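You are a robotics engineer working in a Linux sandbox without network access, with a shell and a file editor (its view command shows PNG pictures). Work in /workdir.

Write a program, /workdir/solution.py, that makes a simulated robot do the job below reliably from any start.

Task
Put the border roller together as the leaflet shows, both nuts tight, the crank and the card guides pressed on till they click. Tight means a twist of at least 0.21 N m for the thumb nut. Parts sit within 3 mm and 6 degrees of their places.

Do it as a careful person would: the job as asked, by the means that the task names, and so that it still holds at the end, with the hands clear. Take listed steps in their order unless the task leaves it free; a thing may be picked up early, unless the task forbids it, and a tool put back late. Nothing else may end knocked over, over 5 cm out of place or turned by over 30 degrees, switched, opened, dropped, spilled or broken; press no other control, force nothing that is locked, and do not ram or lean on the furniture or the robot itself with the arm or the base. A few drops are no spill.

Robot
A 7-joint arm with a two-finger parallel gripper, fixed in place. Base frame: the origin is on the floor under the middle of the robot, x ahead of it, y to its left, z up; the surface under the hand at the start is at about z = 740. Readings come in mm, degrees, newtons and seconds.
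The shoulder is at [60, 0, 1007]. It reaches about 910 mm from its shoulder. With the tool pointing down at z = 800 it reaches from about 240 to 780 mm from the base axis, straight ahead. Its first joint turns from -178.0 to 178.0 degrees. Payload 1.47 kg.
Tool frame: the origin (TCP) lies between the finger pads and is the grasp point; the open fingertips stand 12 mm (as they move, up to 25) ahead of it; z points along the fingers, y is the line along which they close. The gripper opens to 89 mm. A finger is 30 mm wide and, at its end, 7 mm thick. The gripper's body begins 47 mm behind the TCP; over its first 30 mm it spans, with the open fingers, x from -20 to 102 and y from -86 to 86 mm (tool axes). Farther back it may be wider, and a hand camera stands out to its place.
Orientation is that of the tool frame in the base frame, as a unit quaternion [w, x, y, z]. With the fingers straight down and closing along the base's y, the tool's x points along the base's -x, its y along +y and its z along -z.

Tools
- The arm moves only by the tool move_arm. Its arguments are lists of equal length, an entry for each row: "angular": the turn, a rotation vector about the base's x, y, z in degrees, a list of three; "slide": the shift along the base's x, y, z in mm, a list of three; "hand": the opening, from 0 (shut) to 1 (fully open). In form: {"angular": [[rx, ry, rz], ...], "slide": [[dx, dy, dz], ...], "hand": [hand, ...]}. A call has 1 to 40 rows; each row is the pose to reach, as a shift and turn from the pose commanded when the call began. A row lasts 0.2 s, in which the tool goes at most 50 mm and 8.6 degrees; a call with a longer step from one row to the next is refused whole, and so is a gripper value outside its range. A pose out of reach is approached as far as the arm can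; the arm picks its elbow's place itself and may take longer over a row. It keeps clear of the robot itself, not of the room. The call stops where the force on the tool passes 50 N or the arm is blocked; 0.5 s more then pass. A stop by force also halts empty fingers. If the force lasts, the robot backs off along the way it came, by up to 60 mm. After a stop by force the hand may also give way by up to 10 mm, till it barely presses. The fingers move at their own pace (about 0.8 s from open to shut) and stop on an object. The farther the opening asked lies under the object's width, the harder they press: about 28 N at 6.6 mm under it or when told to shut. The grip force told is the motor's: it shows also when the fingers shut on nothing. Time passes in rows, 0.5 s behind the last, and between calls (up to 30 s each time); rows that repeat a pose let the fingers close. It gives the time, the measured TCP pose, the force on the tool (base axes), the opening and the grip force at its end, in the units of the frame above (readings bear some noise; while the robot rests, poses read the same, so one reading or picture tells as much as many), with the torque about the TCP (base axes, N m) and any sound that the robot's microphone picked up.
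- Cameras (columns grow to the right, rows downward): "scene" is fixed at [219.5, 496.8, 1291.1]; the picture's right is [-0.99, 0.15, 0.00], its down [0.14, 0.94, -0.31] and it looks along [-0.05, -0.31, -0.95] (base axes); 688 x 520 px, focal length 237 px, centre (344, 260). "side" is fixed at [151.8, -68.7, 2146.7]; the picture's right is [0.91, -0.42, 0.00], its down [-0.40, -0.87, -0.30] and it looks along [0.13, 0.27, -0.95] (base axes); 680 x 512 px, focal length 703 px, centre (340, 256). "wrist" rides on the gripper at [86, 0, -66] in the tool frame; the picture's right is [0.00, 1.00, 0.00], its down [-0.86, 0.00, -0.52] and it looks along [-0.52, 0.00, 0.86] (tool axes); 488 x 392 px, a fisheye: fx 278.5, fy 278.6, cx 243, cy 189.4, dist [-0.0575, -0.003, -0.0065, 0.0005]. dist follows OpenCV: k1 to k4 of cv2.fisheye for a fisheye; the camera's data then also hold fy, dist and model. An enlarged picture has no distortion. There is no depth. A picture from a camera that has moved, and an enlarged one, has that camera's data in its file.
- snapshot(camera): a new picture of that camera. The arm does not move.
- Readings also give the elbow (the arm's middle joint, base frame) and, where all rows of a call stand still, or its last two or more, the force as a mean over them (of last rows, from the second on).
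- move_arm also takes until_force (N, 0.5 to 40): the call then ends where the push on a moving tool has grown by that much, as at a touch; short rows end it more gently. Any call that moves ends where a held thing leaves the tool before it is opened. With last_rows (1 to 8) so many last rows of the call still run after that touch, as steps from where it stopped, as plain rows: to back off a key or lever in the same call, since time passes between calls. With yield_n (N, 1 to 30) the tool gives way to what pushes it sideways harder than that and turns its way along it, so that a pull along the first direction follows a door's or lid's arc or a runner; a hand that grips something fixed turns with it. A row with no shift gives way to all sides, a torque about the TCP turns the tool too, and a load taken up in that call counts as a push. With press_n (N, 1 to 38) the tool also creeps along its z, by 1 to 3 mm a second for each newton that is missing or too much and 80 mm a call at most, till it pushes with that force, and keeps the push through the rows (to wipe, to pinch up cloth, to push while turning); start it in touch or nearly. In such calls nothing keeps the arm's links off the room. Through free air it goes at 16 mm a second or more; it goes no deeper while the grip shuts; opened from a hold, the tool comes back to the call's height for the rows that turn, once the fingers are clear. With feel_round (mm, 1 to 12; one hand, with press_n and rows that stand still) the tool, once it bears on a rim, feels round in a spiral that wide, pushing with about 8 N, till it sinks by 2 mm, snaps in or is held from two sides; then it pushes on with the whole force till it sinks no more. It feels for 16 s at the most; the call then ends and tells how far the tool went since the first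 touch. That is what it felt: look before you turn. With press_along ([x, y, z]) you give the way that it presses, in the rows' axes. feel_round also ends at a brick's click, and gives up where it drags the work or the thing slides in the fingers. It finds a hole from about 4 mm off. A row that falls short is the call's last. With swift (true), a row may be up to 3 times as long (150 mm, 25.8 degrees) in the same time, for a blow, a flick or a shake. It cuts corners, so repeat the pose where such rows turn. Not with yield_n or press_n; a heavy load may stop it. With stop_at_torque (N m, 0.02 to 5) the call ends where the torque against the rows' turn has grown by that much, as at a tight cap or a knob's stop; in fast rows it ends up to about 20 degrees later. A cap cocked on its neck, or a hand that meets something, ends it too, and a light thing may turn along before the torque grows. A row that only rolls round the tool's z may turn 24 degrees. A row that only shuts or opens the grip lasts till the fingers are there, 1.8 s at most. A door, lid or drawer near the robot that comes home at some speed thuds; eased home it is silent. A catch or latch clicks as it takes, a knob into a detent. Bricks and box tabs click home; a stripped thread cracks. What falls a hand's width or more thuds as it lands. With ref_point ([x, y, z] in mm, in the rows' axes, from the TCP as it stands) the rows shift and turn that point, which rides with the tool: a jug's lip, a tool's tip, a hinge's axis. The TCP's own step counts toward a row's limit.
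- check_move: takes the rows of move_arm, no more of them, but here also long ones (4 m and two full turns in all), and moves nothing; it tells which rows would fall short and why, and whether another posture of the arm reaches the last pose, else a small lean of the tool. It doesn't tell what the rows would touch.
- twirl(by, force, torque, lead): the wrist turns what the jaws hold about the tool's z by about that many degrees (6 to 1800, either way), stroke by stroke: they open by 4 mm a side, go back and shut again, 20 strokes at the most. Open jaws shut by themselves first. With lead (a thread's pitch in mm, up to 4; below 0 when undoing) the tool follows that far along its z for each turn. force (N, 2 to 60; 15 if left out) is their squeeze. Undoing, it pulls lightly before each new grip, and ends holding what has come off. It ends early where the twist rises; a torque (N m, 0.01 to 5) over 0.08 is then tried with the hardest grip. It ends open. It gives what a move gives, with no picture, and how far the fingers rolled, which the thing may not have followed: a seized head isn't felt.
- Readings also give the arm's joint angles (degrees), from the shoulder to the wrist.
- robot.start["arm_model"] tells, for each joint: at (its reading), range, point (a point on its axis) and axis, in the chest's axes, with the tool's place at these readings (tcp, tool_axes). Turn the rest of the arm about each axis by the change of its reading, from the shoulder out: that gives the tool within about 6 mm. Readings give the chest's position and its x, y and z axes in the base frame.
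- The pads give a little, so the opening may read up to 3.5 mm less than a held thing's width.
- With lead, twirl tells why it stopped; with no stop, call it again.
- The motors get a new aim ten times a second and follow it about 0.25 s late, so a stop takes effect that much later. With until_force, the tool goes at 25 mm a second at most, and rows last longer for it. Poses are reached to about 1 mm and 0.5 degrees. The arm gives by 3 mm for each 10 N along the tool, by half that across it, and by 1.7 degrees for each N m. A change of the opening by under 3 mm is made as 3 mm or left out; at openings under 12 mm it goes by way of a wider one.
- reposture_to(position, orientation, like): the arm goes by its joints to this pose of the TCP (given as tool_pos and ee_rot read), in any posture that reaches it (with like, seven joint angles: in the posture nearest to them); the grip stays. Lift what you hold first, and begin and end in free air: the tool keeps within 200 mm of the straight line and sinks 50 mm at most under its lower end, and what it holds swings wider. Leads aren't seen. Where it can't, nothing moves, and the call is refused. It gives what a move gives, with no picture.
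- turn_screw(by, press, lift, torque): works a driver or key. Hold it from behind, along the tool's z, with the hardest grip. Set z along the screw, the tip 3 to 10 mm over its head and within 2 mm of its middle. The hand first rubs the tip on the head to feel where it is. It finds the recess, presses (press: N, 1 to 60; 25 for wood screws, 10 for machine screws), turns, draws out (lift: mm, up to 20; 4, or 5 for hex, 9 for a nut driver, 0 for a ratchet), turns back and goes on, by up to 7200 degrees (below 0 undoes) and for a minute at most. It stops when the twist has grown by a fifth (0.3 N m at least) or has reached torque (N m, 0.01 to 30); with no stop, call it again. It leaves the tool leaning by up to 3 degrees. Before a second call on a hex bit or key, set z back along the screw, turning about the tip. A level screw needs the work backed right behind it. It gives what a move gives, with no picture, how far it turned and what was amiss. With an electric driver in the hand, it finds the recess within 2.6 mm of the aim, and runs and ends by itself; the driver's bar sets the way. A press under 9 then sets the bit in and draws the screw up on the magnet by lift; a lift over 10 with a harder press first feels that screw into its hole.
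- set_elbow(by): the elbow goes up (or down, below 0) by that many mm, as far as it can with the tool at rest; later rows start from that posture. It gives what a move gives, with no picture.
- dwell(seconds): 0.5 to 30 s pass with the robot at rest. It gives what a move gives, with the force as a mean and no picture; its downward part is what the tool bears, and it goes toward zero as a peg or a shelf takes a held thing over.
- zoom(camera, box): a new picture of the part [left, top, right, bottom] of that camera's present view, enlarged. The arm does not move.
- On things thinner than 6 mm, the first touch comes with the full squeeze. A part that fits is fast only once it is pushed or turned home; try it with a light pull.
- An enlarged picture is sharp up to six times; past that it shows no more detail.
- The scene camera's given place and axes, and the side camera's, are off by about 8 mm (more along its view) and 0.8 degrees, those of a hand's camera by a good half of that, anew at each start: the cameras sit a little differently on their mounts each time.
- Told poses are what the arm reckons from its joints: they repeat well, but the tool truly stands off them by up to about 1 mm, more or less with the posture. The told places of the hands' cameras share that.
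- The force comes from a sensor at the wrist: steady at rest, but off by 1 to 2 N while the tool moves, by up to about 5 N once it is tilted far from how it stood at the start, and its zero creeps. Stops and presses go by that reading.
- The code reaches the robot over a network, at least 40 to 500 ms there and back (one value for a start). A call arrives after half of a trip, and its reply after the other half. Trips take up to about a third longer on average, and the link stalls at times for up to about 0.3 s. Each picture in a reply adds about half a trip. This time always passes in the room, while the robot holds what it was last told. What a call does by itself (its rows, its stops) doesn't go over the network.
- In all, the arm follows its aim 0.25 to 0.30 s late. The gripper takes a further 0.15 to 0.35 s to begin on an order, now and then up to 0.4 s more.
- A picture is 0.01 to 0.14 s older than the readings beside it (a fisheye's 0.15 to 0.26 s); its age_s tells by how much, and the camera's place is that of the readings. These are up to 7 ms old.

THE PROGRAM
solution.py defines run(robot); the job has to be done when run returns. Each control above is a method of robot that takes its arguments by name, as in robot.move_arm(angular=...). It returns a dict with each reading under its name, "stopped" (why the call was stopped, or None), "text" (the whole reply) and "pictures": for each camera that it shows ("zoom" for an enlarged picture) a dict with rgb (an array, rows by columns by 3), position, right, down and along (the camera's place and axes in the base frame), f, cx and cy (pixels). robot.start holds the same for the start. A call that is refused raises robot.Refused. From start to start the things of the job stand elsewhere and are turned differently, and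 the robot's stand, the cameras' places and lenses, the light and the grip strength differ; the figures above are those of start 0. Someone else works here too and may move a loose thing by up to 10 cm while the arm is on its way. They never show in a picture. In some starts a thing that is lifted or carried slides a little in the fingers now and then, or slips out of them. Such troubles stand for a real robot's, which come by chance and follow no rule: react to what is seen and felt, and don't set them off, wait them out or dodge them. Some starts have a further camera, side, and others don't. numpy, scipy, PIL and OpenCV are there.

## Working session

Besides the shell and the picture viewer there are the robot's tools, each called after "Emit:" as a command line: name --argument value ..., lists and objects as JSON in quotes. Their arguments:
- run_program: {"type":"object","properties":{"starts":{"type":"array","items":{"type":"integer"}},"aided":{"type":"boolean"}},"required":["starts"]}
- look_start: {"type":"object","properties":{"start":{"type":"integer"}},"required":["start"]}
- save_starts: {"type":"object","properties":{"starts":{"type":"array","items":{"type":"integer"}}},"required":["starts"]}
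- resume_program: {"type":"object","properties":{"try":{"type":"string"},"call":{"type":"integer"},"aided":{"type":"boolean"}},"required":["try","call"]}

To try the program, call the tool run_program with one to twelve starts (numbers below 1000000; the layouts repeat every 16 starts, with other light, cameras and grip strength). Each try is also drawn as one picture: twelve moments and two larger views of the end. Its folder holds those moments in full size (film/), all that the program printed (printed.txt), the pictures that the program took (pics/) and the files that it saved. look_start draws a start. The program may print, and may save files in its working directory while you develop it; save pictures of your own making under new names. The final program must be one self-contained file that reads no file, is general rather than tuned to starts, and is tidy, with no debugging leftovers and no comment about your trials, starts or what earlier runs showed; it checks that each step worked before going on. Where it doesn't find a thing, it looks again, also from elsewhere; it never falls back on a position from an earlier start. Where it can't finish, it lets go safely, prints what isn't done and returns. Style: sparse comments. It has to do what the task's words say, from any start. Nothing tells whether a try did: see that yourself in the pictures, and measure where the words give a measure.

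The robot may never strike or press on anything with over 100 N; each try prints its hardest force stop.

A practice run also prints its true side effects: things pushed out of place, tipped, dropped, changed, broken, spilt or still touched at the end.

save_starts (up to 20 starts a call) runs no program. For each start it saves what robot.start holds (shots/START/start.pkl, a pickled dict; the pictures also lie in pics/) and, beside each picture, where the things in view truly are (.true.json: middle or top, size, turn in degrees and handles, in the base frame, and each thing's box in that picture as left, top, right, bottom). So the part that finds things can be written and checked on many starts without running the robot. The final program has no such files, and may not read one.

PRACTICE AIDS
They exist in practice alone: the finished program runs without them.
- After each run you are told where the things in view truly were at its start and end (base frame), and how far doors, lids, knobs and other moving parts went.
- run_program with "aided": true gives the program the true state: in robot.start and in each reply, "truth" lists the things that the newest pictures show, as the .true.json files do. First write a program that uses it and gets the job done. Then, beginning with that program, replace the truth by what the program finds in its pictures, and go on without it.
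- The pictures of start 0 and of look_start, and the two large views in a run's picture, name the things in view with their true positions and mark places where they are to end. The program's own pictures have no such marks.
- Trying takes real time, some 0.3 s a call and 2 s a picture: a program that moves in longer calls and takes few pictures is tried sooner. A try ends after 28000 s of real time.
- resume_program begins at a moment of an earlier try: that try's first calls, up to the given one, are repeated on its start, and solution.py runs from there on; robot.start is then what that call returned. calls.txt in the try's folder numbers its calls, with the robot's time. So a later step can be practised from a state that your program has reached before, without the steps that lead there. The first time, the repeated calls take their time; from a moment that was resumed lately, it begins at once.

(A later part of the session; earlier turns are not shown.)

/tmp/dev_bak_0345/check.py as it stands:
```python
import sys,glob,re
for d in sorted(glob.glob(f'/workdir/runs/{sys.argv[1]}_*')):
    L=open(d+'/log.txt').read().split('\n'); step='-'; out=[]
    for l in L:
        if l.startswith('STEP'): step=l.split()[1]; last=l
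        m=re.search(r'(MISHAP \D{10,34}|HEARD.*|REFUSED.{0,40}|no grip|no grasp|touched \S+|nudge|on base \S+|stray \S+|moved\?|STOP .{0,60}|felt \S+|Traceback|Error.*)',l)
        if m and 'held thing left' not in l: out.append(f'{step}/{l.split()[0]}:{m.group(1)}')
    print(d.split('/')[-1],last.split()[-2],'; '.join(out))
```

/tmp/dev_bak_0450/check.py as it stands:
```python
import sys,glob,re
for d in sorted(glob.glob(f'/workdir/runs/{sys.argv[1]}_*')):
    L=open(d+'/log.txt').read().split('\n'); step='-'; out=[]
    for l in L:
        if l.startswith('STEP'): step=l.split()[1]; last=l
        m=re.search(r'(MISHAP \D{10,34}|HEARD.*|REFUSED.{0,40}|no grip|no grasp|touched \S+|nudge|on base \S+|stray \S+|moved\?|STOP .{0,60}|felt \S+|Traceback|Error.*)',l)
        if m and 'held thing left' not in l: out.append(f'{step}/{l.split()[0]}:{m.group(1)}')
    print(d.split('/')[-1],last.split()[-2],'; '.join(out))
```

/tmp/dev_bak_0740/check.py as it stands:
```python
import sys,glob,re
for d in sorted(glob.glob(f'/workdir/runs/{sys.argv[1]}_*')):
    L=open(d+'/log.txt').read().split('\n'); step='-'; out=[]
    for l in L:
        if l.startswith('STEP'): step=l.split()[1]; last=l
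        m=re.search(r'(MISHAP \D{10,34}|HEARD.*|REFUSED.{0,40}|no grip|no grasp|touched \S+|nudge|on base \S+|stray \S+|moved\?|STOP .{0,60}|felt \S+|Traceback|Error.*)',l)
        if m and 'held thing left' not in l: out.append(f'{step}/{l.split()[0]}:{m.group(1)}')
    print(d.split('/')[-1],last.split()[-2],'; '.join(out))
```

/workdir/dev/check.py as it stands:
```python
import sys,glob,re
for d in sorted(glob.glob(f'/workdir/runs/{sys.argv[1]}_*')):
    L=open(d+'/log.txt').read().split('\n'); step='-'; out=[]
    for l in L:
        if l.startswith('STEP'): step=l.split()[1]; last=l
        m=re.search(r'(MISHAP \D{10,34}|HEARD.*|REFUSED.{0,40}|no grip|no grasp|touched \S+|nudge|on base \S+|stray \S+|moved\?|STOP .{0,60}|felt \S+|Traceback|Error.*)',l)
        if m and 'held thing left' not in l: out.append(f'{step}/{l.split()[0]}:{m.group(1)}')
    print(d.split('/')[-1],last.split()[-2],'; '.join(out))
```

Emit:
run_program --starts '[184,188,189,190,191,192,193,194,195,196,197,200]'

```text
start 184: the program ran to its end; ended at 1401 s after 674 calls; force stops 0; side effects: none; picture: runs/045_start184/film.png
truly, at the start (base frame, mm): roller base middle [506.0, 274.0, 798.0], turned -43.0 degrees; bearing block middle [404.0, 160.0, 759.0], turned -43.0 degrees; bearing block middle [122.0, 393.0, 759.0], turned -61.0 degrees; bearing block middle [326.0, 564.0, 759.0], turned 72.0 degrees; bearing block middle [206.0, 305.0, 759.0], turned 44.0 degrees; pressure pad middle [555.0, 90.0, 750.0], turned 41.0 degrees; pressure pad middle [742.0, -25.0, 750.0], turned -167.0 degrees; plain roller middle [657.0, 70.0, 766.0], turned 47.0 degrees; dotted roller middle [705.0, 108.0, 766.0], turned 47.0 degrees; feed table middle [352.0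, 228.0, 766.0], turned -32.0 degrees; exit table middle [227.0, 393.0, 766.0], turned 70.0 degrees; top bridge middle [397.0, 486.0, 752.0], turned -43.0 degrees; card guide middle [486.0, 145.0, 753.0], turned 110.0 degrees; card guide middle [399.0, 383.0, 753.0], turned 126.0 degrees; thumb nut middle [674.0, -93.0, 755.0], turned 72.0 degrees; thumb nut middle [823.0, 141.0, 755.0], turned 106.0 degrees
truly, at the end (base frame, mm): roller base middle [506.0, 274.0, 798.0], turned -43.0 degrees; bearing block middle [547.0, 236.0, 804.0], turned -43.0 degrees; bearing block middle [467.0, 312.0, 804.0], turned 137.0 degrees; bearing block middle [547.0, 237.0, 777.0], turned 137.0 degrees; bearing block middle [467.0, 311.0, 777.0], turned -43.0 degrees; pressure pad middle [547.0, 236.0, 821.0], turned -44.0 degrees; pressure pad middle [467.0, 312.0, 821.0], turned 137.0 degrees; plain roller middle [507.0, 274.0, 785.0], turned 47.0 degrees; dotted roller middle [513.0, 269.0, 811.0], turned 46.0 degrees; feed table middle [470.0, 235.0, 777.0], turned 137.0 degrees; exit table middle [544.0, 313.0, 777.0], turned -43.0 degrees; top bridge middle [506.0, 274.0, 831.0], turned -43.0 degrees; card guide middle [487.0, 218.0, 803.0], turned 5.0 degrees; card guide middle [452.0, 251.0, 803.0], turned -84.0 degrees; thumb nut middle [558.0, 249.0, 846.0], turned -53.0 degrees; thumb nut middle [455.0, 299.0, 846.0], turned -169.0 degrees
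With the card guide: the part slipped out of the fingers.
DONE

start 188: the program ran to its end; ended at 1358 s after 599 calls; force stops 0; side effects: none; picture: runs/045_start188/film.png
truly, at the start (base frame, mm): roller base middle [507.0, 203.0, 798.0], turned -143.0 degrees; bearing block middle [430.0, 82.0, 759.0], turned 59.0 degrees; bearing block middle [276.0, 405.0, 759.0], turned -151.0 degrees; bearing block middle [155.0, 313.0, 759.0], turned -38.0 degrees; bearing block middle [193.0, 432.0, 759.0], turned -141.0 degrees; pressure pad middle [231.0, 223.0, 750.0], turned -160.0 degrees; pressure pad middle [695.0, -109.0, 750.0], turned 179.0 degrees; plain roller middle [611.0, 16.0, 766.0], turned 43.0 degrees; dotted roller middle [661.0, 51.0, 766.0], turned 43.0 degrees; feed table middle [331.0, 317.0, 766.0], turned -126.0 degrees; exit table middle [236.0, 488.0, 766.0], turned 78.0 degrees; top bridge middle [406.0, 456.0, 752.0], turned -6.0 degrees; card guide middle [413.0, 157.0, 753.0], turned 71.0 degrees; card guide middle [339.0, 101.0, 753.0], turned 106.0 degrees; thumb nut middle [714.0, 63.0, 755.0], turned 43.0 degrees; thumb nut middle [771.0, -30.0, 755.0], turned -119.0 degrees
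truly, at the end (base frame, mm): roller base middle [507.0, 204.0, 798.0], turned -143.0 degrees; bearing block middle [464.0, 170.0, 804.0], turned -143.0 degrees; bearing block middle [552.0, 237.0, 804.0], turned -143.0 degrees; bearing block middle [551.0, 237.0, 777.0], turned -143.0 degrees; bearing block middle [463.0, 171.0, 777.0], turned -143.0 degrees; pressure pad middle [552.0, 237.0, 821.0], turned 37.0 degrees; pressure pad middle [464.0, 171.0, 821.0], turned -143.0 degrees; plain roller middle [508.0, 205.0, 785.0], turned 127.0 degrees; dotted roller middle [502.0, 199.0, 811.0], turned 127.0 degrees; feed table middle [475.0, 246.0, 777.0], turned -143.0 degrees; exit table middle [541.0, 161.0, 777.0], turned 37.0 degrees; top bridge middle [507.0, 204.0, 831.0], turned 38.0 degrees; card guide middle [456.0, 232.0, 803.0], turned 147.0 degrees; card guide middle [494.0, 261.0, 803.0], turned 50.0 degrees; thumb nut middle [541.0, 251.0, 846.0], turned 82.0 degrees; thumb nut middle [474.0, 157.0, 846.0], turned -11.0 degrees
DONE

start 189: the program ran to its end; ended at 1479 s after 712 calls; force stops 0; side effects: none; picture: runs/045_start189/film.png
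truly, at the start (base frame, mm): roller base middle [457.0, -111.0, 798.0], turned -90.0 degrees; bearing block middle [328.0, -219.0, 759.0], turned 123.0 degrees; bearing block middle [372.0, 62.0, 759.0], turned 42.0 degrees; bearing block middle [335.0, 274.0, 758.0], turned -47.0 degrees; bearing block middle [270.0, 165.0, 759.0], turned 14.0 degrees; pressure pad middle [583.0, -237.0, 750.0], turned 149.0 degrees; pressure pad middle [398.0, -488.0, 750.0], turned 160.0 degrees; plain roller middle [411.0, -361.0, 766.0], turned 0.0 degrees; dotted roller middle [471.0, -370.0, 766.0], turned 0.0 degrees; feed table middle [282.0, -32.0, 766.0], turned 98.0 degrees; exit table middle [447.0, 172.0, 766.0], turned 100.0 degrees; top bridge middle [629.0, 130.0, 752.0], turned 3.0 degrees; card guide middle [516.0, -292.0, 753.0], turned 135.0 degrees; card guide middle [524.0, 18.0, 753.0], turned -34.0 degrees; thumb nut middle [298.0, -444.0, 755.0], turned -137.0 degrees; thumb nut middle [503.0, -483.0, 755.0], turned -119.0 degrees
truly, at the end (base frame, mm): roller base middle [457.0, -112.0, 798.0], turned -90.0 degrees; bearing block middle [458.0, -167.0, 777.0], turned 90.0 degrees; bearing block middle [457.0, -56.0, 804.0], turned 90.0 degrees; bearing block middle [457.0, -167.0, 804.0], turned 90.0 degrees; bearing block middle [458.0, -57.0, 777.0], turned -90.0 degrees; pressure pad middle [457.0, -167.0, 821.0], turned -90.0 degrees; pressure pad middle [457.0, -56.0, 821.0], turned -90.0 degrees; plain roller middle [458.0, -112.0, 785.0], turned 180.0 degrees; dotted roller middle [457.0, -119.0, 811.0], turned -180.0 degrees; feed table middle [403.0, -111.0, 777.0], turned 90.0 degrees; exit table middle [511.0, -112.0, 777.0], turned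 -90.0 degrees; top bridge middle [458.0, -111.0, 831.0], turned -90.0 degrees; card guide middle [403.0, -135.0, 803.0], turned -39.0 degrees; card guide middle [403.0, -87.0, 803.0], turned -15.0 degrees; thumb nut middle [440.0, -57.0, 846.0], turned -20.0 degrees; thumb nut middle [474.0, -167.0, 846.0], turned -177.0 degrees
DONE

start 190: the program ran to its end; ended at 1641 s after 746 calls; force stops 0; side effects: none; picture: runs/045_start190/film.png
truly, at the start (base frame, mm): roller base middle [264.0, 445.0, 798.0], turned -48.0 degrees; bearing block middle [274.0, 596.0, 759.0], turned -53.0 degrees; bearing block middle [-6.0, 487.0, 759.0], turned 90.0 degrees; bearing block middle [25.0, 572.0, 759.0], turned 46.0 degrees; bearing block middle [-31.0, 550.0, 759.0], turned 74.0 degrees; pressure pad middle [314.0, 235.0, 750.0], turned -170.0 degrees; pressure pad middle [617.0, 347.0, 750.0], turned 168.0 degrees; plain roller middle [399.0, 230.0, 766.0], turned 42.0 degrees; dotted roller middle [449.0, 264.0, 766.0], turned 42.0 degrees; feed table middle [168.0, 535.0, 766.0], turned -30.0 degrees; exit table middle [-91.0, 632.0, 763.0], turned 101.0 degrees; top bridge middle [95.0, 696.0, 752.0], turned -36.0 degrees; card guide middle [410.0, 528.0, 753.0], turned -46.0 degrees; card guide middle [153.0, 309.0, 753.0], turned 62.0 degrees; thumb nut middle [346.0, 90.0, 755.0], turned -48.0 degrees; thumb nut middle [472.0, 110.0, 755.0], turned 176.0 degrees
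truly, at the end (base frame, mm): roller base middle [264.0, 445.0, 798.0], turned -48.0 degrees; bearing block middle [301.0, 405.0, 777.0], turned 133.0 degrees; bearing block middle [227.0, 486.0, 804.0], turned 133.0 degrees; bearing block middle [228.0, 486.0, 777.0], turned 132.0 degrees; bearing block middle [302.0, 405.0, 804.0], turned -47.0 degrees; pressure pad middle [302.0, 405.0, 821.0], turned 133.0 degrees; pressure pad middle [228.0, 486.0, 821.0], turned -47.0 degrees; plain roller middle [264.0, 446.0, 785.0], turned -138.0 degrees; dotted roller middle [270.0, 440.0, 811.0], turned 43.0 degrees; feed table middle [224.0, 409.0, 777.0], turned 133.0 degrees; exit table middle [304.0, 482.0, 777.0], turned 133.0 degrees; top bridge middle [264.0, 446.0, 831.0], turned 132.0 degrees; card guide middle [208.0, 427.0, 803.0], turned 168.0 degrees; card guide middle [241.0, 391.0, 803.0], turned -1.0 degrees; thumb nut middle [314.0, 416.0, 846.0], turned -70.0 degrees; thumb nut middle [215.0, 475.0, 846.0], turned -3.0 degrees
With the card guide: the part slipped out of the fingers.
With the card guide: the arm was stopped on its way (stopped in row 15: the arm was blocked (arm near the robot's body); the commanded pose is now the measured one).
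With the crank: the part slipped out of the fingers.
DONE

start 191: the program ran to its end; ended at 942 s after 342 calls; force stops 0; side effects: none; picture: runs/045_start191/film.png
truly, at the start (base frame, mm): roller base middle [513.0, 298.0, 798.0], turned -80.0 degrees; bearing block middle [593.0, 540.0, 759.0], turned -116.0 degrees; bearing block middle [307.0, 516.0, 759.0], turned 31.0 degrees; bearing block middle [187.0, 550.0, 758.0], turned 161.0 degrees; bearing block middle [366.0, 635.0, 759.0], turned -59.0 degrees; pressure pad middle [703.0, 329.0, 750.0], turned -60.0 degrees; pressure pad middle [656.0, -11.0, 750.0], turned -176.0 degrees; plain roller middle [689.0, 144.0, 766.0], turned 42.0 degrees; dotted roller middle [739.0, 179.0, 766.0], turned 42.0 degrees; feed table middle [436.0, 477.0, 766.0], turned 102.0 degrees; exit table middle [236.0, 689.0, 760.0], turned -144.0 degrees; top bridge middle [462.0, 580.0, 752.0], turned -48.0 degrees; card guide middle [654.0, 340.0, 753.0], turned 172.0 degrees; card guide middle [396.0, 385.0, 753.0], turned 17.0 degrees; thumb nut middle [814.0, 84.0, 755.0], turned 78.0 degrees; thumb nut middle [749.0, 42.0, 755.0], turned 54.0 degrees
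truly, at the end (base frame, mm): roller base middle [513.0, 298.0, 798.0], turned -80.0 degrees; bearing block middle [504.0, 353.0, 777.0], turned -80.0 degrees; bearing block middle [524.0, 245.0, 777.0], turned 101.0 degrees; bearing block middle [187.0, 550.0, 757.0], turned 160.0 degrees; bearing block middle [366.0, 635.0, 759.0], turned -59.0 degrees; pressure pad middle [703.0, 329.0, 750.0], turned -60.0 degrees; pressure pad middle [656.0, -11.0, 750.0], turned -176.0 degrees; plain roller middle [514.0, 299.0, 785.0], turned 11.0 degrees; dotted roller middle [739.0, 178.0, 766.0], turned 42.0 degrees; feed table middle [453.0, 389.0, 787.0], turned -60.0 degrees; exit table middle [236.0, 689.0, 760.0], turned -144.0 degrees; top bridge middle [462.0, 580.0, 752.0], turned -48.0 degrees; card guide middle [654.0, 341.0, 753.0], turned 86.0 degrees; card guide middle [396.0, 386.0, 753.0], turned 102.0 degrees; thumb nut middle [814.0, 84.0, 755.0], turned 78.0 degrees; thumb nut middle [749.0, 42.0, 755.0], turned 54.0 degrees
With the feed table: the part slipped out of the fingers.
FAILED 3 Stuck('no feed table is to be had')

start 192: the program ran to its end; ended at 1214 s after 553 calls; force stops 0; side effects: none; picture: runs/045_start192/film.png
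truly, at the start (base frame, mm): roller base middle [359.0, 303.0, 798.0], turned 52.0 degrees; bearing block middle [354.0, 506.0, 759.0], turned -23.0 degrees; bearing block middle [87.0, 451.0, 759.0], turned 80.0 degrees; bearing block middle [59.0, 399.0, 759.0], turned -124.0 degrees; bearing block middle [27.0, 495.0, 759.0], turned -95.0 degrees; pressure pad middle [178.0, 303.0, 750.0], turned 30.0 degrees; pressure pad middle [563.0, -14.0, 750.0], turned -49.0 degrees; plain roller middle [497.0, 129.0, 766.0], turned 45.0 degrees; dotted roller middle [546.0, 166.0, 766.0], turned 45.0 degrees; feed table middle [255.0, 418.0, 766.0], turned 140.0 degrees; exit table middle [112.0, 562.0, 766.0], turned 89.0 degrees; top bridge middle [243.0, 648.0, 752.0], turned 54.0 degrees; card guide middle [154.0, 358.0, 753.0], turned 138.0 degrees; card guide middle [486.0, 332.0, 753.0], turned -136.0 degrees; thumb nut middle [463.0, -35.0, 755.0], turned 153.0 degrees; thumb nut middle [480.0, 32.0, 755.0], turned 71.0 degrees
truly, at the end (base frame, mm): roller base middle [359.0, 303.0, 798.0], turned 52.0 degrees; bearing block middle [325.0, 260.0, 777.0], turned 52.0 degrees; bearing block middle [325.0, 260.0, 804.0], turned 51.0 degrees; bearing block middle [393.0, 347.0, 777.0], turned -129.0 degrees; bearing block middle [393.0, 347.0, 804.0], turned -128.0 degrees; pressure pad middle [325.0, 261.0, 821.0], turned -128.0 degrees; pressure pad middle [393.0, 347.0, 821.0], turned 51.0 degrees; plain roller middle [359.0, 304.0, 785.0], turned 141.0 degrees; dotted roller middle [364.0, 310.0, 811.0], turned -38.0 degrees; feed table middle [401.0, 270.0, 777.0], turned 52.0 degrees; exit table middle [317.0, 337.0, 777.0], turned 52.0 degrees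; top bridge middle [359.0, 303.0, 831.0], turned 52.0 degrees; card guide middle [416.0, 289.0, 803.0], turned 41.0 degrees; card guide middle [386.0, 251.0, 803.0], turned 44.0 degrees; thumb nut middle [338.0, 250.0, 846.0], turned 167.0 degrees; thumb nut middle [380.0, 357.0, 846.0], turned -104.0 degrees
DONE

start 193: the program ran to its end; ended at 1420 s after 661 calls; force stops 0; side effects: none; picture: runs/045_start193/film.png
truly, at the start (base frame, mm): roller base middle [376.0, 348.0, 798.0], turned -45.0 degrees; bearing block middle [271.0, 442.0, 759.0], turned -80.0 degrees; bearing block middle [140.0, 609.0, 759.0], turned 59.0 degrees; bearing block middle [67.0, 413.0, 759.0], turned -156.0 degrees; bearing block middle [190.0, 421.0, 759.0], turned -128.0 degrees; pressure pad middle [314.0, 168.0, 750.0], turned -69.0 degrees; pressure pad middle [492.0, 78.0, 750.0], turned 138.0 degrees; plain roller middle [520.0, 138.0, 766.0], turned 45.0 degrees; dotted roller middle [568.0, 175.0, 766.0], turned 45.0 degrees; feed table middle [253.0, 269.0, 766.0], turned 107.0 degrees; exit table middle [53.0, 552.0, 763.0], turned 135.0 degrees; top bridge middle [259.0, 606.0, 752.0], turned -28.0 degrees; card guide middle [611.0, 306.0, 753.0], turned 123.0 degrees; card guide middle [367.0, 467.0, 753.0], turned -69.0 degrees; thumb nut middle [465.0, 21.0, 755.0], turned 161.0 degrees; thumb nut middle [588.0, -19.0, 749.0], turned 74.0 degrees
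truly, at the end (base frame, mm): roller base middle [376.0, 348.0, 798.0], turned -45.0 degrees; bearing block middle [338.0, 387.0, 777.0], turned -45.0 degrees; bearing block middle [415.0, 309.0, 777.0], turned -45.0 degrees; bearing block middle [415.0, 308.0, 804.0], turned -45.0 degrees; bearing block middle [337.0, 386.0, 804.0], turned -46.0 degrees; pressure pad middle [338.0, 387.0, 821.0], turned -45.0 degrees; pressure pad middle [415.0, 308.0, 821.0], turned -45.0 degrees; plain roller middle [377.0, 348.0, 785.0], turned 45.0 degrees; dotted roller middle [382.0, 342.0, 811.0], turned 45.0 degrees; feed table middle [338.0, 310.0, 777.0], turned -45.0 degrees; exit table middle [414.0, 386.0, 777.0], turned -45.0 degrees; top bridge middle [376.0, 348.0, 831.0], turned 135.0 degrees; card guide middle [321.0, 327.0, 803.0], turned 4.0 degrees; card guide middle [355.0, 293.0, 803.0], turned 64.0 degrees; thumb nut middle [427.0, 321.0, 846.0], turned -12.0 degrees; thumb nut middle [325.0, 375.0, 846.0], turned -71.0 degrees
With the bearing block: the part slipped out of the fingers.
With the bearing block: the part slipped out of the fingers.
DONE

start 194: the program ran to its end; ended at 1484 s after 572 calls; force stops 0; side effects: none; picture: runs/045_start194/film.png
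truly, at the start (base frame, mm): roller base middle [433.0, 336.0, 798.0], turned 134.0 degrees; bearing block middle [397.0, 525.0, 759.0], turned -98.0 degrees; bearing block middle [72.0, 589.0, 758.0], turned 70.0 degrees; bearing block middle [125.0, 426.0, 759.0], turned 148.0 degrees; bearing block middle [116.0, 519.0, 759.0], turned 35.0 degrees; pressure pad middle [415.0, 166.0, 750.0], turned -50.0 degrees; pressure pad middle [692.0, 112.0, 750.0], turned -79.0 degrees; plain roller middle [544.0, 156.0, 766.0], turned 46.0 degrees; dotted roller middle [592.0, 193.0, 766.0], turned 46.0 degrees; feed table middle [245.0, 380.0, 766.0], turned 135.0 degrees; exit table middle [237.0, 533.0, 766.0], turned -29.0 degrees; top bridge middle [278.0, 656.0, 752.0], turned -97.0 degrees; card guide middle [321.0, 363.0, 753.0], turned 112.0 degrees; card guide middle [367.0, 570.0, 753.0], turned -13.0 degrees; thumb nut middle [711.0, 248.0, 755.0], turned -38.0 degrees; thumb nut middle [566.0, -17.0, 755.0], turned -34.0 degrees
truly, at the end (base frame, mm): roller base middle [433.0, 336.0, 798.0], turned 133.0 degrees; bearing block middle [471.0, 296.0, 777.0], turned 133.0 degrees; bearing block middle [396.0, 376.0, 804.0], turned 133.0 degrees; bearing block middle [471.0, 296.0, 804.0], turned -47.0 degrees; bearing block middle [395.0, 376.0, 777.0], turned 133.0 degrees; pressure pad middle [471.0, 296.0, 821.0], turned -47.0 degrees; pressure pad middle [396.0, 376.0, 821.0], turned -46.0 degrees; plain roller middle [434.0, 336.0, 785.0], turned -137.0 degrees; dotted roller middle [428.0, 342.0, 811.0], turned -137.0 degrees; feed table middle [472.0, 373.0, 777.0], turned 134.0 degrees; exit table middle [394.0, 299.0, 777.0], turned -47.0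 degrees; top bridge middle [433.0, 336.0, 831.0], turned 133.0 degrees; card guide middle [456.0, 391.0, 803.0], turned 42.0 degrees; card guide middle [489.0, 356.0, 803.0], turned 45.0 degrees; thumb nut middle [483.0, 308.0, 846.0], turned 109.0 degrees; thumb nut middle [383.0, 364.0, 846.0], turned 179.0 degrees
With the bearing block: the part slipped out of the fingers.
DONE

start 195: the program ran to its end; ended at 888 s after 419 calls; force stops 0; side effects: none; picture: runs/045_start195/film.png
truly, at the start (base frame, mm): roller base middle [399.0, 380.0, 798.0], turned -47.0 degrees; bearing block middle [476.0, 271.0, 759.0], turned -150.0 degrees; bearing block middle [235.0, 682.0, 759.0], turned -85.0 degrees; bearing block middle [42.0, 541.0, 759.0], turned 104.0 degrees; bearing block middle [221.0, 597.0, 759.0], turned 176.0 degrees; pressure pad middle [339.0, 214.0, 750.0], turned -15.0 degrees; pressure pad middle [526.0, -13.0, 750.0], turned -178.0 degrees; plain roller middle [534.0, 165.0, 766.0], turned 43.0 degrees; dotted roller middle [584.0, 199.0, 766.0], turned 43.0 degrees; feed table middle [269.0, 478.0, 766.0], turned -47.0 degrees; exit table middle [137.0, 640.0, 763.0], turned 126.0 degrees; top bridge middle [331.0, 566.0, 752.0], turned -122.0 degrees; card guide middle [385.0, 517.0, 753.0], turned -5.0 degrees; card guide middle [606.0, 340.0, 753.0], turned 151.0 degrees; thumb nut middle [701.0, 165.0, 755.0], turned -46.0 degrees; thumb nut middle [665.0, 211.0, 755.0], turned 132.0 degrees
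truly, at the end (base frame, mm): roller base middle [399.0, 380.0, 798.0], turned -47.0 degrees; bearing block middle [437.0, 340.0, 777.0], turned -48.0 degrees; bearing block middle [235.0, 682.0, 759.0], turned -86.0 degrees; bearing block middle [42.0, 541.0, 759.0], turned 104.0 degrees; bearing block middle [362.0, 421.0, 777.0], turned -48.0 degrees; pressure pad middle [339.0, 214.0, 750.0], turned -15.0 degrees; pressure pad middle [526.0, -13.0, 750.0], turned -178.0 degrees; plain roller middle [400.0, 380.0, 785.0], turned -138.0 degrees; dotted roller middle [584.0, 199.0, 766.0], turned 43.0 degrees; feed table middle [360.0, 344.0, 777.0], turned -47.0 degrees; exit table middle [439.0, 416.0, 777.0], turned 133.0 degrees; top bridge middle [331.0, 566.0, 752.0], turned -122.0 degrees; card guide middle [344.0, 361.0, 803.0], turned -97.0 degrees; card guide middle [587.0, 430.0, 753.0], turned -146.0 degrees; thumb nut middle [701.0, 165.0, 755.0], turned -46.0 degrees; thumb nut middle [665.0, 211.0, 755.0], turned 132.0 degrees
With the bearing block: the part slipped out of the fingers.
FAILED 6 Stuck('no card guide is to be had')

start 196: the program ran to its end; ended at 1383 s after 664 calls; force stops 0; side effects: none; picture: runs/045_start196/film.png
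truly, at the start (base frame, mm): roller base middle [514.0, 330.0, 798.0], turned -47.0 degrees; bearing block middle [498.0, 165.0, 759.0], turned -134.0 degrees; bearing block middle [218.0, 554.0, 759.0], turned -145.0 degrees; bearing block middle [269.0, 433.0, 759.0], turned 113.0 degrees; bearing block middle [187.0, 483.0, 759.0], turned 57.0 degrees; pressure pad middle [711.0, 307.0, 750.0], turned 18.0 degrees; pressure pad middle [607.0, 60.0, 750.0], turned -173.0 degrees; plain roller middle [651.0, 116.0, 766.0], turned 43.0 degrees; dotted roller middle [701.0, 151.0, 766.0], turned 43.0 degrees; feed table middle [404.0, 410.0, 766.0], turned -146.0 degrees; exit table middle [341.0, 487.0, 766.0], turned 66.0 degrees; top bridge middle [431.0, 621.0, 752.0], turned -143.0 degrees; card guide middle [516.0, 467.0, 753.0], turned -73.0 degrees; card guide middle [452.0, 216.0, 753.0], turned 141.0 degrees; thumb nut middle [828.0, 183.0, 755.0], turned 64.0 degrees; thumb nut middle [627.0, -3.0, 755.0], turned -104.0 degrees
truly, at the end (base frame, mm): roller base middle [514.0, 330.0, 798.0], turned -47.0 degrees; bearing block middle [552.0, 290.0, 804.0], turned 133.0 degrees; bearing block middle [552.0, 290.0, 777.0], turned -47.0 degrees; bearing block middle [477.0, 370.0, 804.0], turned 133.0 degrees; bearing block middle [477.0, 371.0, 777.0], turned -47.0 degrees; pressure pad middle [477.0, 371.0, 821.0], turned 133.0 degrees; pressure pad middle [552.0, 291.0, 821.0], turned -47.0 degrees; plain roller middle [515.0, 331.0, 785.0], turned -137.0 degrees; dotted roller middle [520.0, 324.0, 811.0], turned -137.0 degrees; feed table middle [475.0, 294.0, 777.0], turned -47.0 degrees; exit table middle [554.0, 367.0, 777.0], turned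 -47.0 degrees; top bridge middle [515.0, 331.0, 831.0], turned -47.0 degrees; card guide middle [491.0, 276.0, 803.0], turned 40.0 degrees; card guide middle [459.0, 312.0, 803.0], turned 70.0 degrees; thumb nut middle [464.0, 359.0, 846.0], turned -95.0 degrees; thumb nut middle [564.0, 302.0, 846.0], turned 155.0 degrees
With the exit table: the part slipped out of the fingers.
DONE

start 197: the program ran to its end; ended at 1328 s after 576 calls; force stops 0; side effects: none; picture: runs/045_start197/film.png
truly, at the start (base frame, mm): roller base middle [472.0, 302.0, 798.0], turned -44.0 degrees; bearing block middle [530.0, 193.0, 759.0], turned 161.0 degrees; bearing block middle [205.0, 363.0, 759.0], turned -54.0 degrees; bearing block middle [388.0, 596.0, 759.0], turned 79.0 degrees; bearing block middle [195.0, 452.0, 759.0], turned -165.0 degrees; pressure pad middle [533.0, 104.0, 750.0], turned -168.0 degrees; pressure pad middle [747.0, 129.0, 750.0], turned 53.0 degrees; plain roller middle [620.0, 95.0, 766.0], turned 46.0 degrees; dotted roller middle [667.0, 132.0, 766.0], turned 46.0 degrees; feed table middle [393.0, 446.0, 766.0], turned -128.0 degrees; exit table middle [79.0, 458.0, 763.0], turned 59.0 degrees; top bridge middle [189.0, 550.0, 752.0], turned -42.0 degrees; card guide middle [305.0, 279.0, 753.0], turned 11.0 degrees; card guide middle [467.0, 484.0, 753.0], turned -132.0 degrees; thumb nut middle [551.0, 9.0, 755.0], turned -38.0 degrees; thumb nut middle [672.0, -61.0, 755.0], turned 147.0 degrees
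truly, at the end (base frame, mm): roller base middle [472.0, 302.0, 798.0], turned -44.0 degrees; bearing block middle [433.0, 341.0, 777.0], turned -44.0 degrees; bearing block middle [512.0, 264.0, 804.0], turned 136.0 degrees; bearing block middle [433.0, 341.0, 804.0], turned -44.0 degrees; bearing block middle [512.0, 264.0, 777.0], turned 136.0 degrees; pressure pad middle [511.0, 264.0, 821.0], turned -44.0 degrees; pressure pad middle [433.0, 341.0, 821.0], turned 136.0 degrees; plain roller middle [472.0, 303.0, 785.0], turned 46.0 degrees; dotted roller middle [478.0, 297.0, 811.0], turned -134.0 degrees; feed table middle [434.0, 263.0, 777.0], turned -44.0 degrees; exit table middle [509.0, 341.0, 777.0], turned 136.0 degrees; top bridge middle [472.0, 303.0, 831.0], turned 136.0 degrees; card guide middle [417.0, 280.0, 803.0], turned -178.0 degrees; card guide middle [452.0, 247.0, 803.0], turned 30.0 degrees; thumb nut middle [523.0, 276.0, 846.0], turned 126.0 degrees; thumb nut middle [421.0, 329.0, 846.0], turned -91.0 degrees
DONE

start 200: the program ran to its end; ended at 1288 s after 575 calls; force stops 0; side effects: none; picture: runs/045_start200/film.png
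truly, at the start (base frame, mm): roller base middle [506.0, 274.0, 798.0], turned -43.0 degrees; bearing block middle [404.0, 160.0, 759.0], turned -43.0 degrees; bearing block middle [122.0, 393.0, 759.0], turned -61.0 degrees; bearing block middle [326.0, 564.0, 759.0], turned 72.0 degrees; bearing block middle [206.0, 305.0, 759.0], turned 44.0 degrees; pressure pad middle [555.0, 90.0, 750.0], turned 41.0 degrees; pressure pad middle [742.0, -25.0, 750.0], turned -167.0 degrees; plain roller middle [657.0, 70.0, 766.0], turned 47.0 degrees; dotted roller middle [705.0, 108.0, 766.0], turned 47.0 degrees; feed table middle [352.0, 228.0, 766.0], turned -32.0 degrees; exit table middle [227.0, 393.0, 766.0], turned 70.0 degrees; top bridge middle [397.0, 486.0, 752.0], turned -43.0 degrees; card guide middle [486.0, 145.0, 753.0], turned 110.0 degrees; card guide middle [399.0, 383.0, 753.0], turned 126.0 degrees; thumb nut middle [674.0, -93.0, 755.0], turned 72.0 degrees; thumb nut middle [823.0, 141.0, 755.0], turned 106.0 degrees
truly, at the end (base frame, mm): roller base middle [505.0, 274.0, 798.0], turned -44.0 degrees; bearing block middle [466.0, 313.0, 804.0], turned 136.0 degrees; bearing block middle [546.0, 236.0, 804.0], turned -44.0 degrees; bearing block middle [546.0, 236.0, 777.0], turned -44.0 degrees; bearing block middle [466.0, 313.0, 777.0], turned 136.0 degrees; pressure pad middle [545.0, 236.0, 821.0], turned -44.0 degrees; pressure pad middle [466.0, 312.0, 821.0], turned -44.0 degrees; plain roller middle [506.0, 274.0, 785.0], turned -134.0 degrees; dotted roller middle [511.0, 269.0, 811.0], turned -134.0 degrees; feed table middle [468.0, 235.0, 777.0], turned -44.0 degrees; exit table middle [543.0, 313.0, 777.0], turned -44.0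 degrees; top bridge middle [506.0, 274.0, 831.0], turned 136.0 degrees; card guide middle [451.0, 252.0, 803.0], turned 31.0 degrees; card guide middle [486.0, 219.0, 803.0], turned 25.0 degrees; thumb nut middle [557.0, 248.0, 846.0], turned 95.0 degrees; thumb nut middle [454.0, 300.0, 846.0], turned -172.0 degrees
DONE
```

```bash
cd /workdir/dev; python3 check.py 045; sed -n '/STEP 3/,$p' ../runs/045_start191/log.txt | cut -c1-220 | head -50; echo; sed -n '4p;/STEP 5/,$p' ../runs/045_start195/log.txt | cut -c1-260 | head -60
```

```text
045_start184 624 3/131:moved?; 3/164:felt 3.11; 5/239:HEARD thud; 5/239:MISHAP the part slipped out of the finger; 11/506:felt 0.04
045_start188 573 1/104:felt 5.36; 5/227:touched 1.62; 9/409:moved?
045_start189 652 0/56:moved?; 1/135:felt 5.56; 4/254:felt 0.04; 11/565:felt -0.47
045_start190 664 5/188:nudge; 5/209:MISHAP the part slipped out of the finger; 6/286:REFUSED reposture_to it found no way there; not; 6/287:STOP move_arm stopped in row 15: the arm was blocked (arm near th; 6/287:MISHAP the arm was stopped on its way (st; 6/304:REFUSED reposture_to it found no way there; not; 6/308:touched 16.01; 8/436:stray 0.68; 12/578:moved?; 15/681:MISHAP the part slipped out of the finger; 15/698:on base 0.79
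045_start191 152 3/170:HEARD thud; 3/170:MISHAP the part slipped out of the finger; 3/Traceback:Traceback
045_start192 527 8/354:felt 0.53; 11/436:felt -0.87
045_start193 636 0/56:MISHAP the part slipped out of the finger; 3/165:felt 0.05; 7/339:HEARD thud; 7/339:MISHAP the part slipped out of the finger; 9/442:felt -1.14
045_start194 544 0/57:MISHAP the part slipped out of the finger; 0/88:felt 4.92; 3/174:felt 0.19
045_start195 285 0/58:MISHAP the part slipped out of the finger; 1/146:felt 5.25; 4/228:felt 2.03; 5/242:moved?; 6/301:no grip; 6/307:no grasp; 6/353:stray 0.88; 6/356:no grasp; 6/418:stray 0.84; 6/Traceback:Traceback
045_start196 613 4/185:MISHAP the part slipped out of the finger; 9/400:moved?
045_start197 548 13/509:felt -0.59
045_start200 530 3/145:felt 0.39
STEP 3 feed table 152 65
   158 examine feed table [0.9, 0.58, 0.9] (0, 0.2601834409971898) [436.06 476.17 766.8 ]
   163 take 0 0.93 [ 0.19 -0.01 -1.17 -0.24  0.1  -0.1 ] [435.94 476.38 765.63]
   168 gripped 44.0 [ 0.35  0.21  0.35  0.05  0.25 -0.12]
   170 STOP move_arm stopped in row 6: the held thing left the tool; the commanded pose is now the measured one [435.3, 475.9, 927.5] 32.8
   170 HEARD thud
   170 MISHAP the part slipped out of the fingers ['mount', 'bring', 'travel', 'go', 'line', 'rows', 'call']
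   175 base 0.73 [-0.31  0.87  0.01 -0.    0.   -0.1 ]
Traceback (most recent call last):
  File "solution.py", line 2351, in run
    j.do(step)
    ~~~~^^^^^^
  File "solution.py", line 2240, in do
    self.mount(step)
    ~~~~~~~~~~^^^^^^
  File "solution.py", line 2175, in mount
    self.fetch(kind, [self.place_for(step, *grip)[1] for grip in kind.grips])
    ~~~~~~~~~~^^^^^^^^^^^^^^^^^^^^^^^^^^^^^^^^^^^^^^^^^^^^^^^^^^^^^^^^^^^^^^^
  File "solution.py", line 1787, in fetch
    thing = self.next_thing(kind)
  File "solution.py", line 1718, in next_thing
    raise Stuck(f'no {kind.name} is to be had')
<run_path>.Stuck: no feed table is to be had

   47 beari: 0.80/0 0.80/0 0.67/0 0.50/0 | press: 0.76/0 0.75/0 | top b: 0.95/0 | feed : 0.60/0 | exit : 0.68/0 | plain: 0.68/0 | dotte: 0.53/0 | thumb: 0.92/0 0.76/0 | card : 0.75/0 0.69/0 | crank: 0.83/0
STEP 5 card guide 233 84
   238 examine card guide [0.99, 0.99] (0, 1.1675179017869926e-05) [606.48 340.64 752.74]
   242 moved? 0.2 [-3.    3.06  1.31  0.14 -0.    0.  ]
   247 examine card guide [0.3] (0, 1.7075472925031877e-06) [606.92 339.32 752.74]
   253 examine card guide [0.97, 0.97] (0, 8.009106731400786e-06) [386.1  518.31 752.74]
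   259 take 0 1.0 [ 0.01 -0.01  0.15 -0.03  0.01  0.  ] [385.96 518.38 752.75]
   263 gripped 13.6 [ 0.16 -0.57  0.14 -0.19 -0.14  0.06]
   269 held [-0.18  0.17 -0.12  0.   -0.   -0.03] 0.89 0.9 [-0.11  0.17 -0.32  0.02  1.88 -0.03]
   270 base 0.63 [-0.26  0.84  0.06 -0.01 -0.    0.03]
   271 play 0.79 [-0.05  0.12  0.23 -0.01  0.01 -0.05]
   273 hover 0 [ 0.19  0.2  -0.09  0.09 -0.14  0.  ]
   274 seat -0.35 [-0.5 -0.4  3.6] []
   277 sits None 1.0 1.0 [ 0.86 -0.6   0.  ] 0.33
   283 press 0.5 ['snap']
STEP 6 card guide 285 95
   289 examine card guide [0.98, 0.98] (0, 1.7075472925031877e-06) [587.25 429.04 752.74]
   293 take 0 0.96 [ 0.01  0.69 -0.05 -0.26  0.    0.  ] [586.69 428.59 752.75]
   301 no grip 16.3
   307 examine card guide [0.99, 0.99] (0, 3.7215130446689415e-06) [587.79 430.02 752.74]
   307 no grasp
   353 stray 0.88 [587.36 429.63 752.58] (0, 3.8308728774581744)
   356 examine card guide [0.99, 1.0] (0, 2.4148365394514667e-06) [587.57 429.69 752.74]
   356 no grasp
   418 stray 0.84 [587.6  429.72 752.91] (0, 3.4377304915203415)
Traceback (most recent call last):
  File "solution.py", line 2351, in run
    j.do(step)
    ~~~~^^^^^^
  File "solution.py", line 2240, in do
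    self.mount(step)
    ~~~~~~~~~~^^^^^^
  File "solution.py", line 2175, in mount
    self.fetch(kind, [self.place_for(step, *grip)[1] for grip in kind.grips])
    ~~~~~~~~~~^^^^^^^^^^^^^^^^^^^^^^^^^^^^^^^^^^^^^^^^^^^^^^^^^^^^^^^^^^^^^^^
  File "solution.py", line 1787, in fetch
    thing = self.next_thing(kind)
  File "solution.py", line 1718, in next_thing
    raise Stuck(f'no {kind.name} is to be had')
<run_path>.Stuck: no card guide is to be had
```

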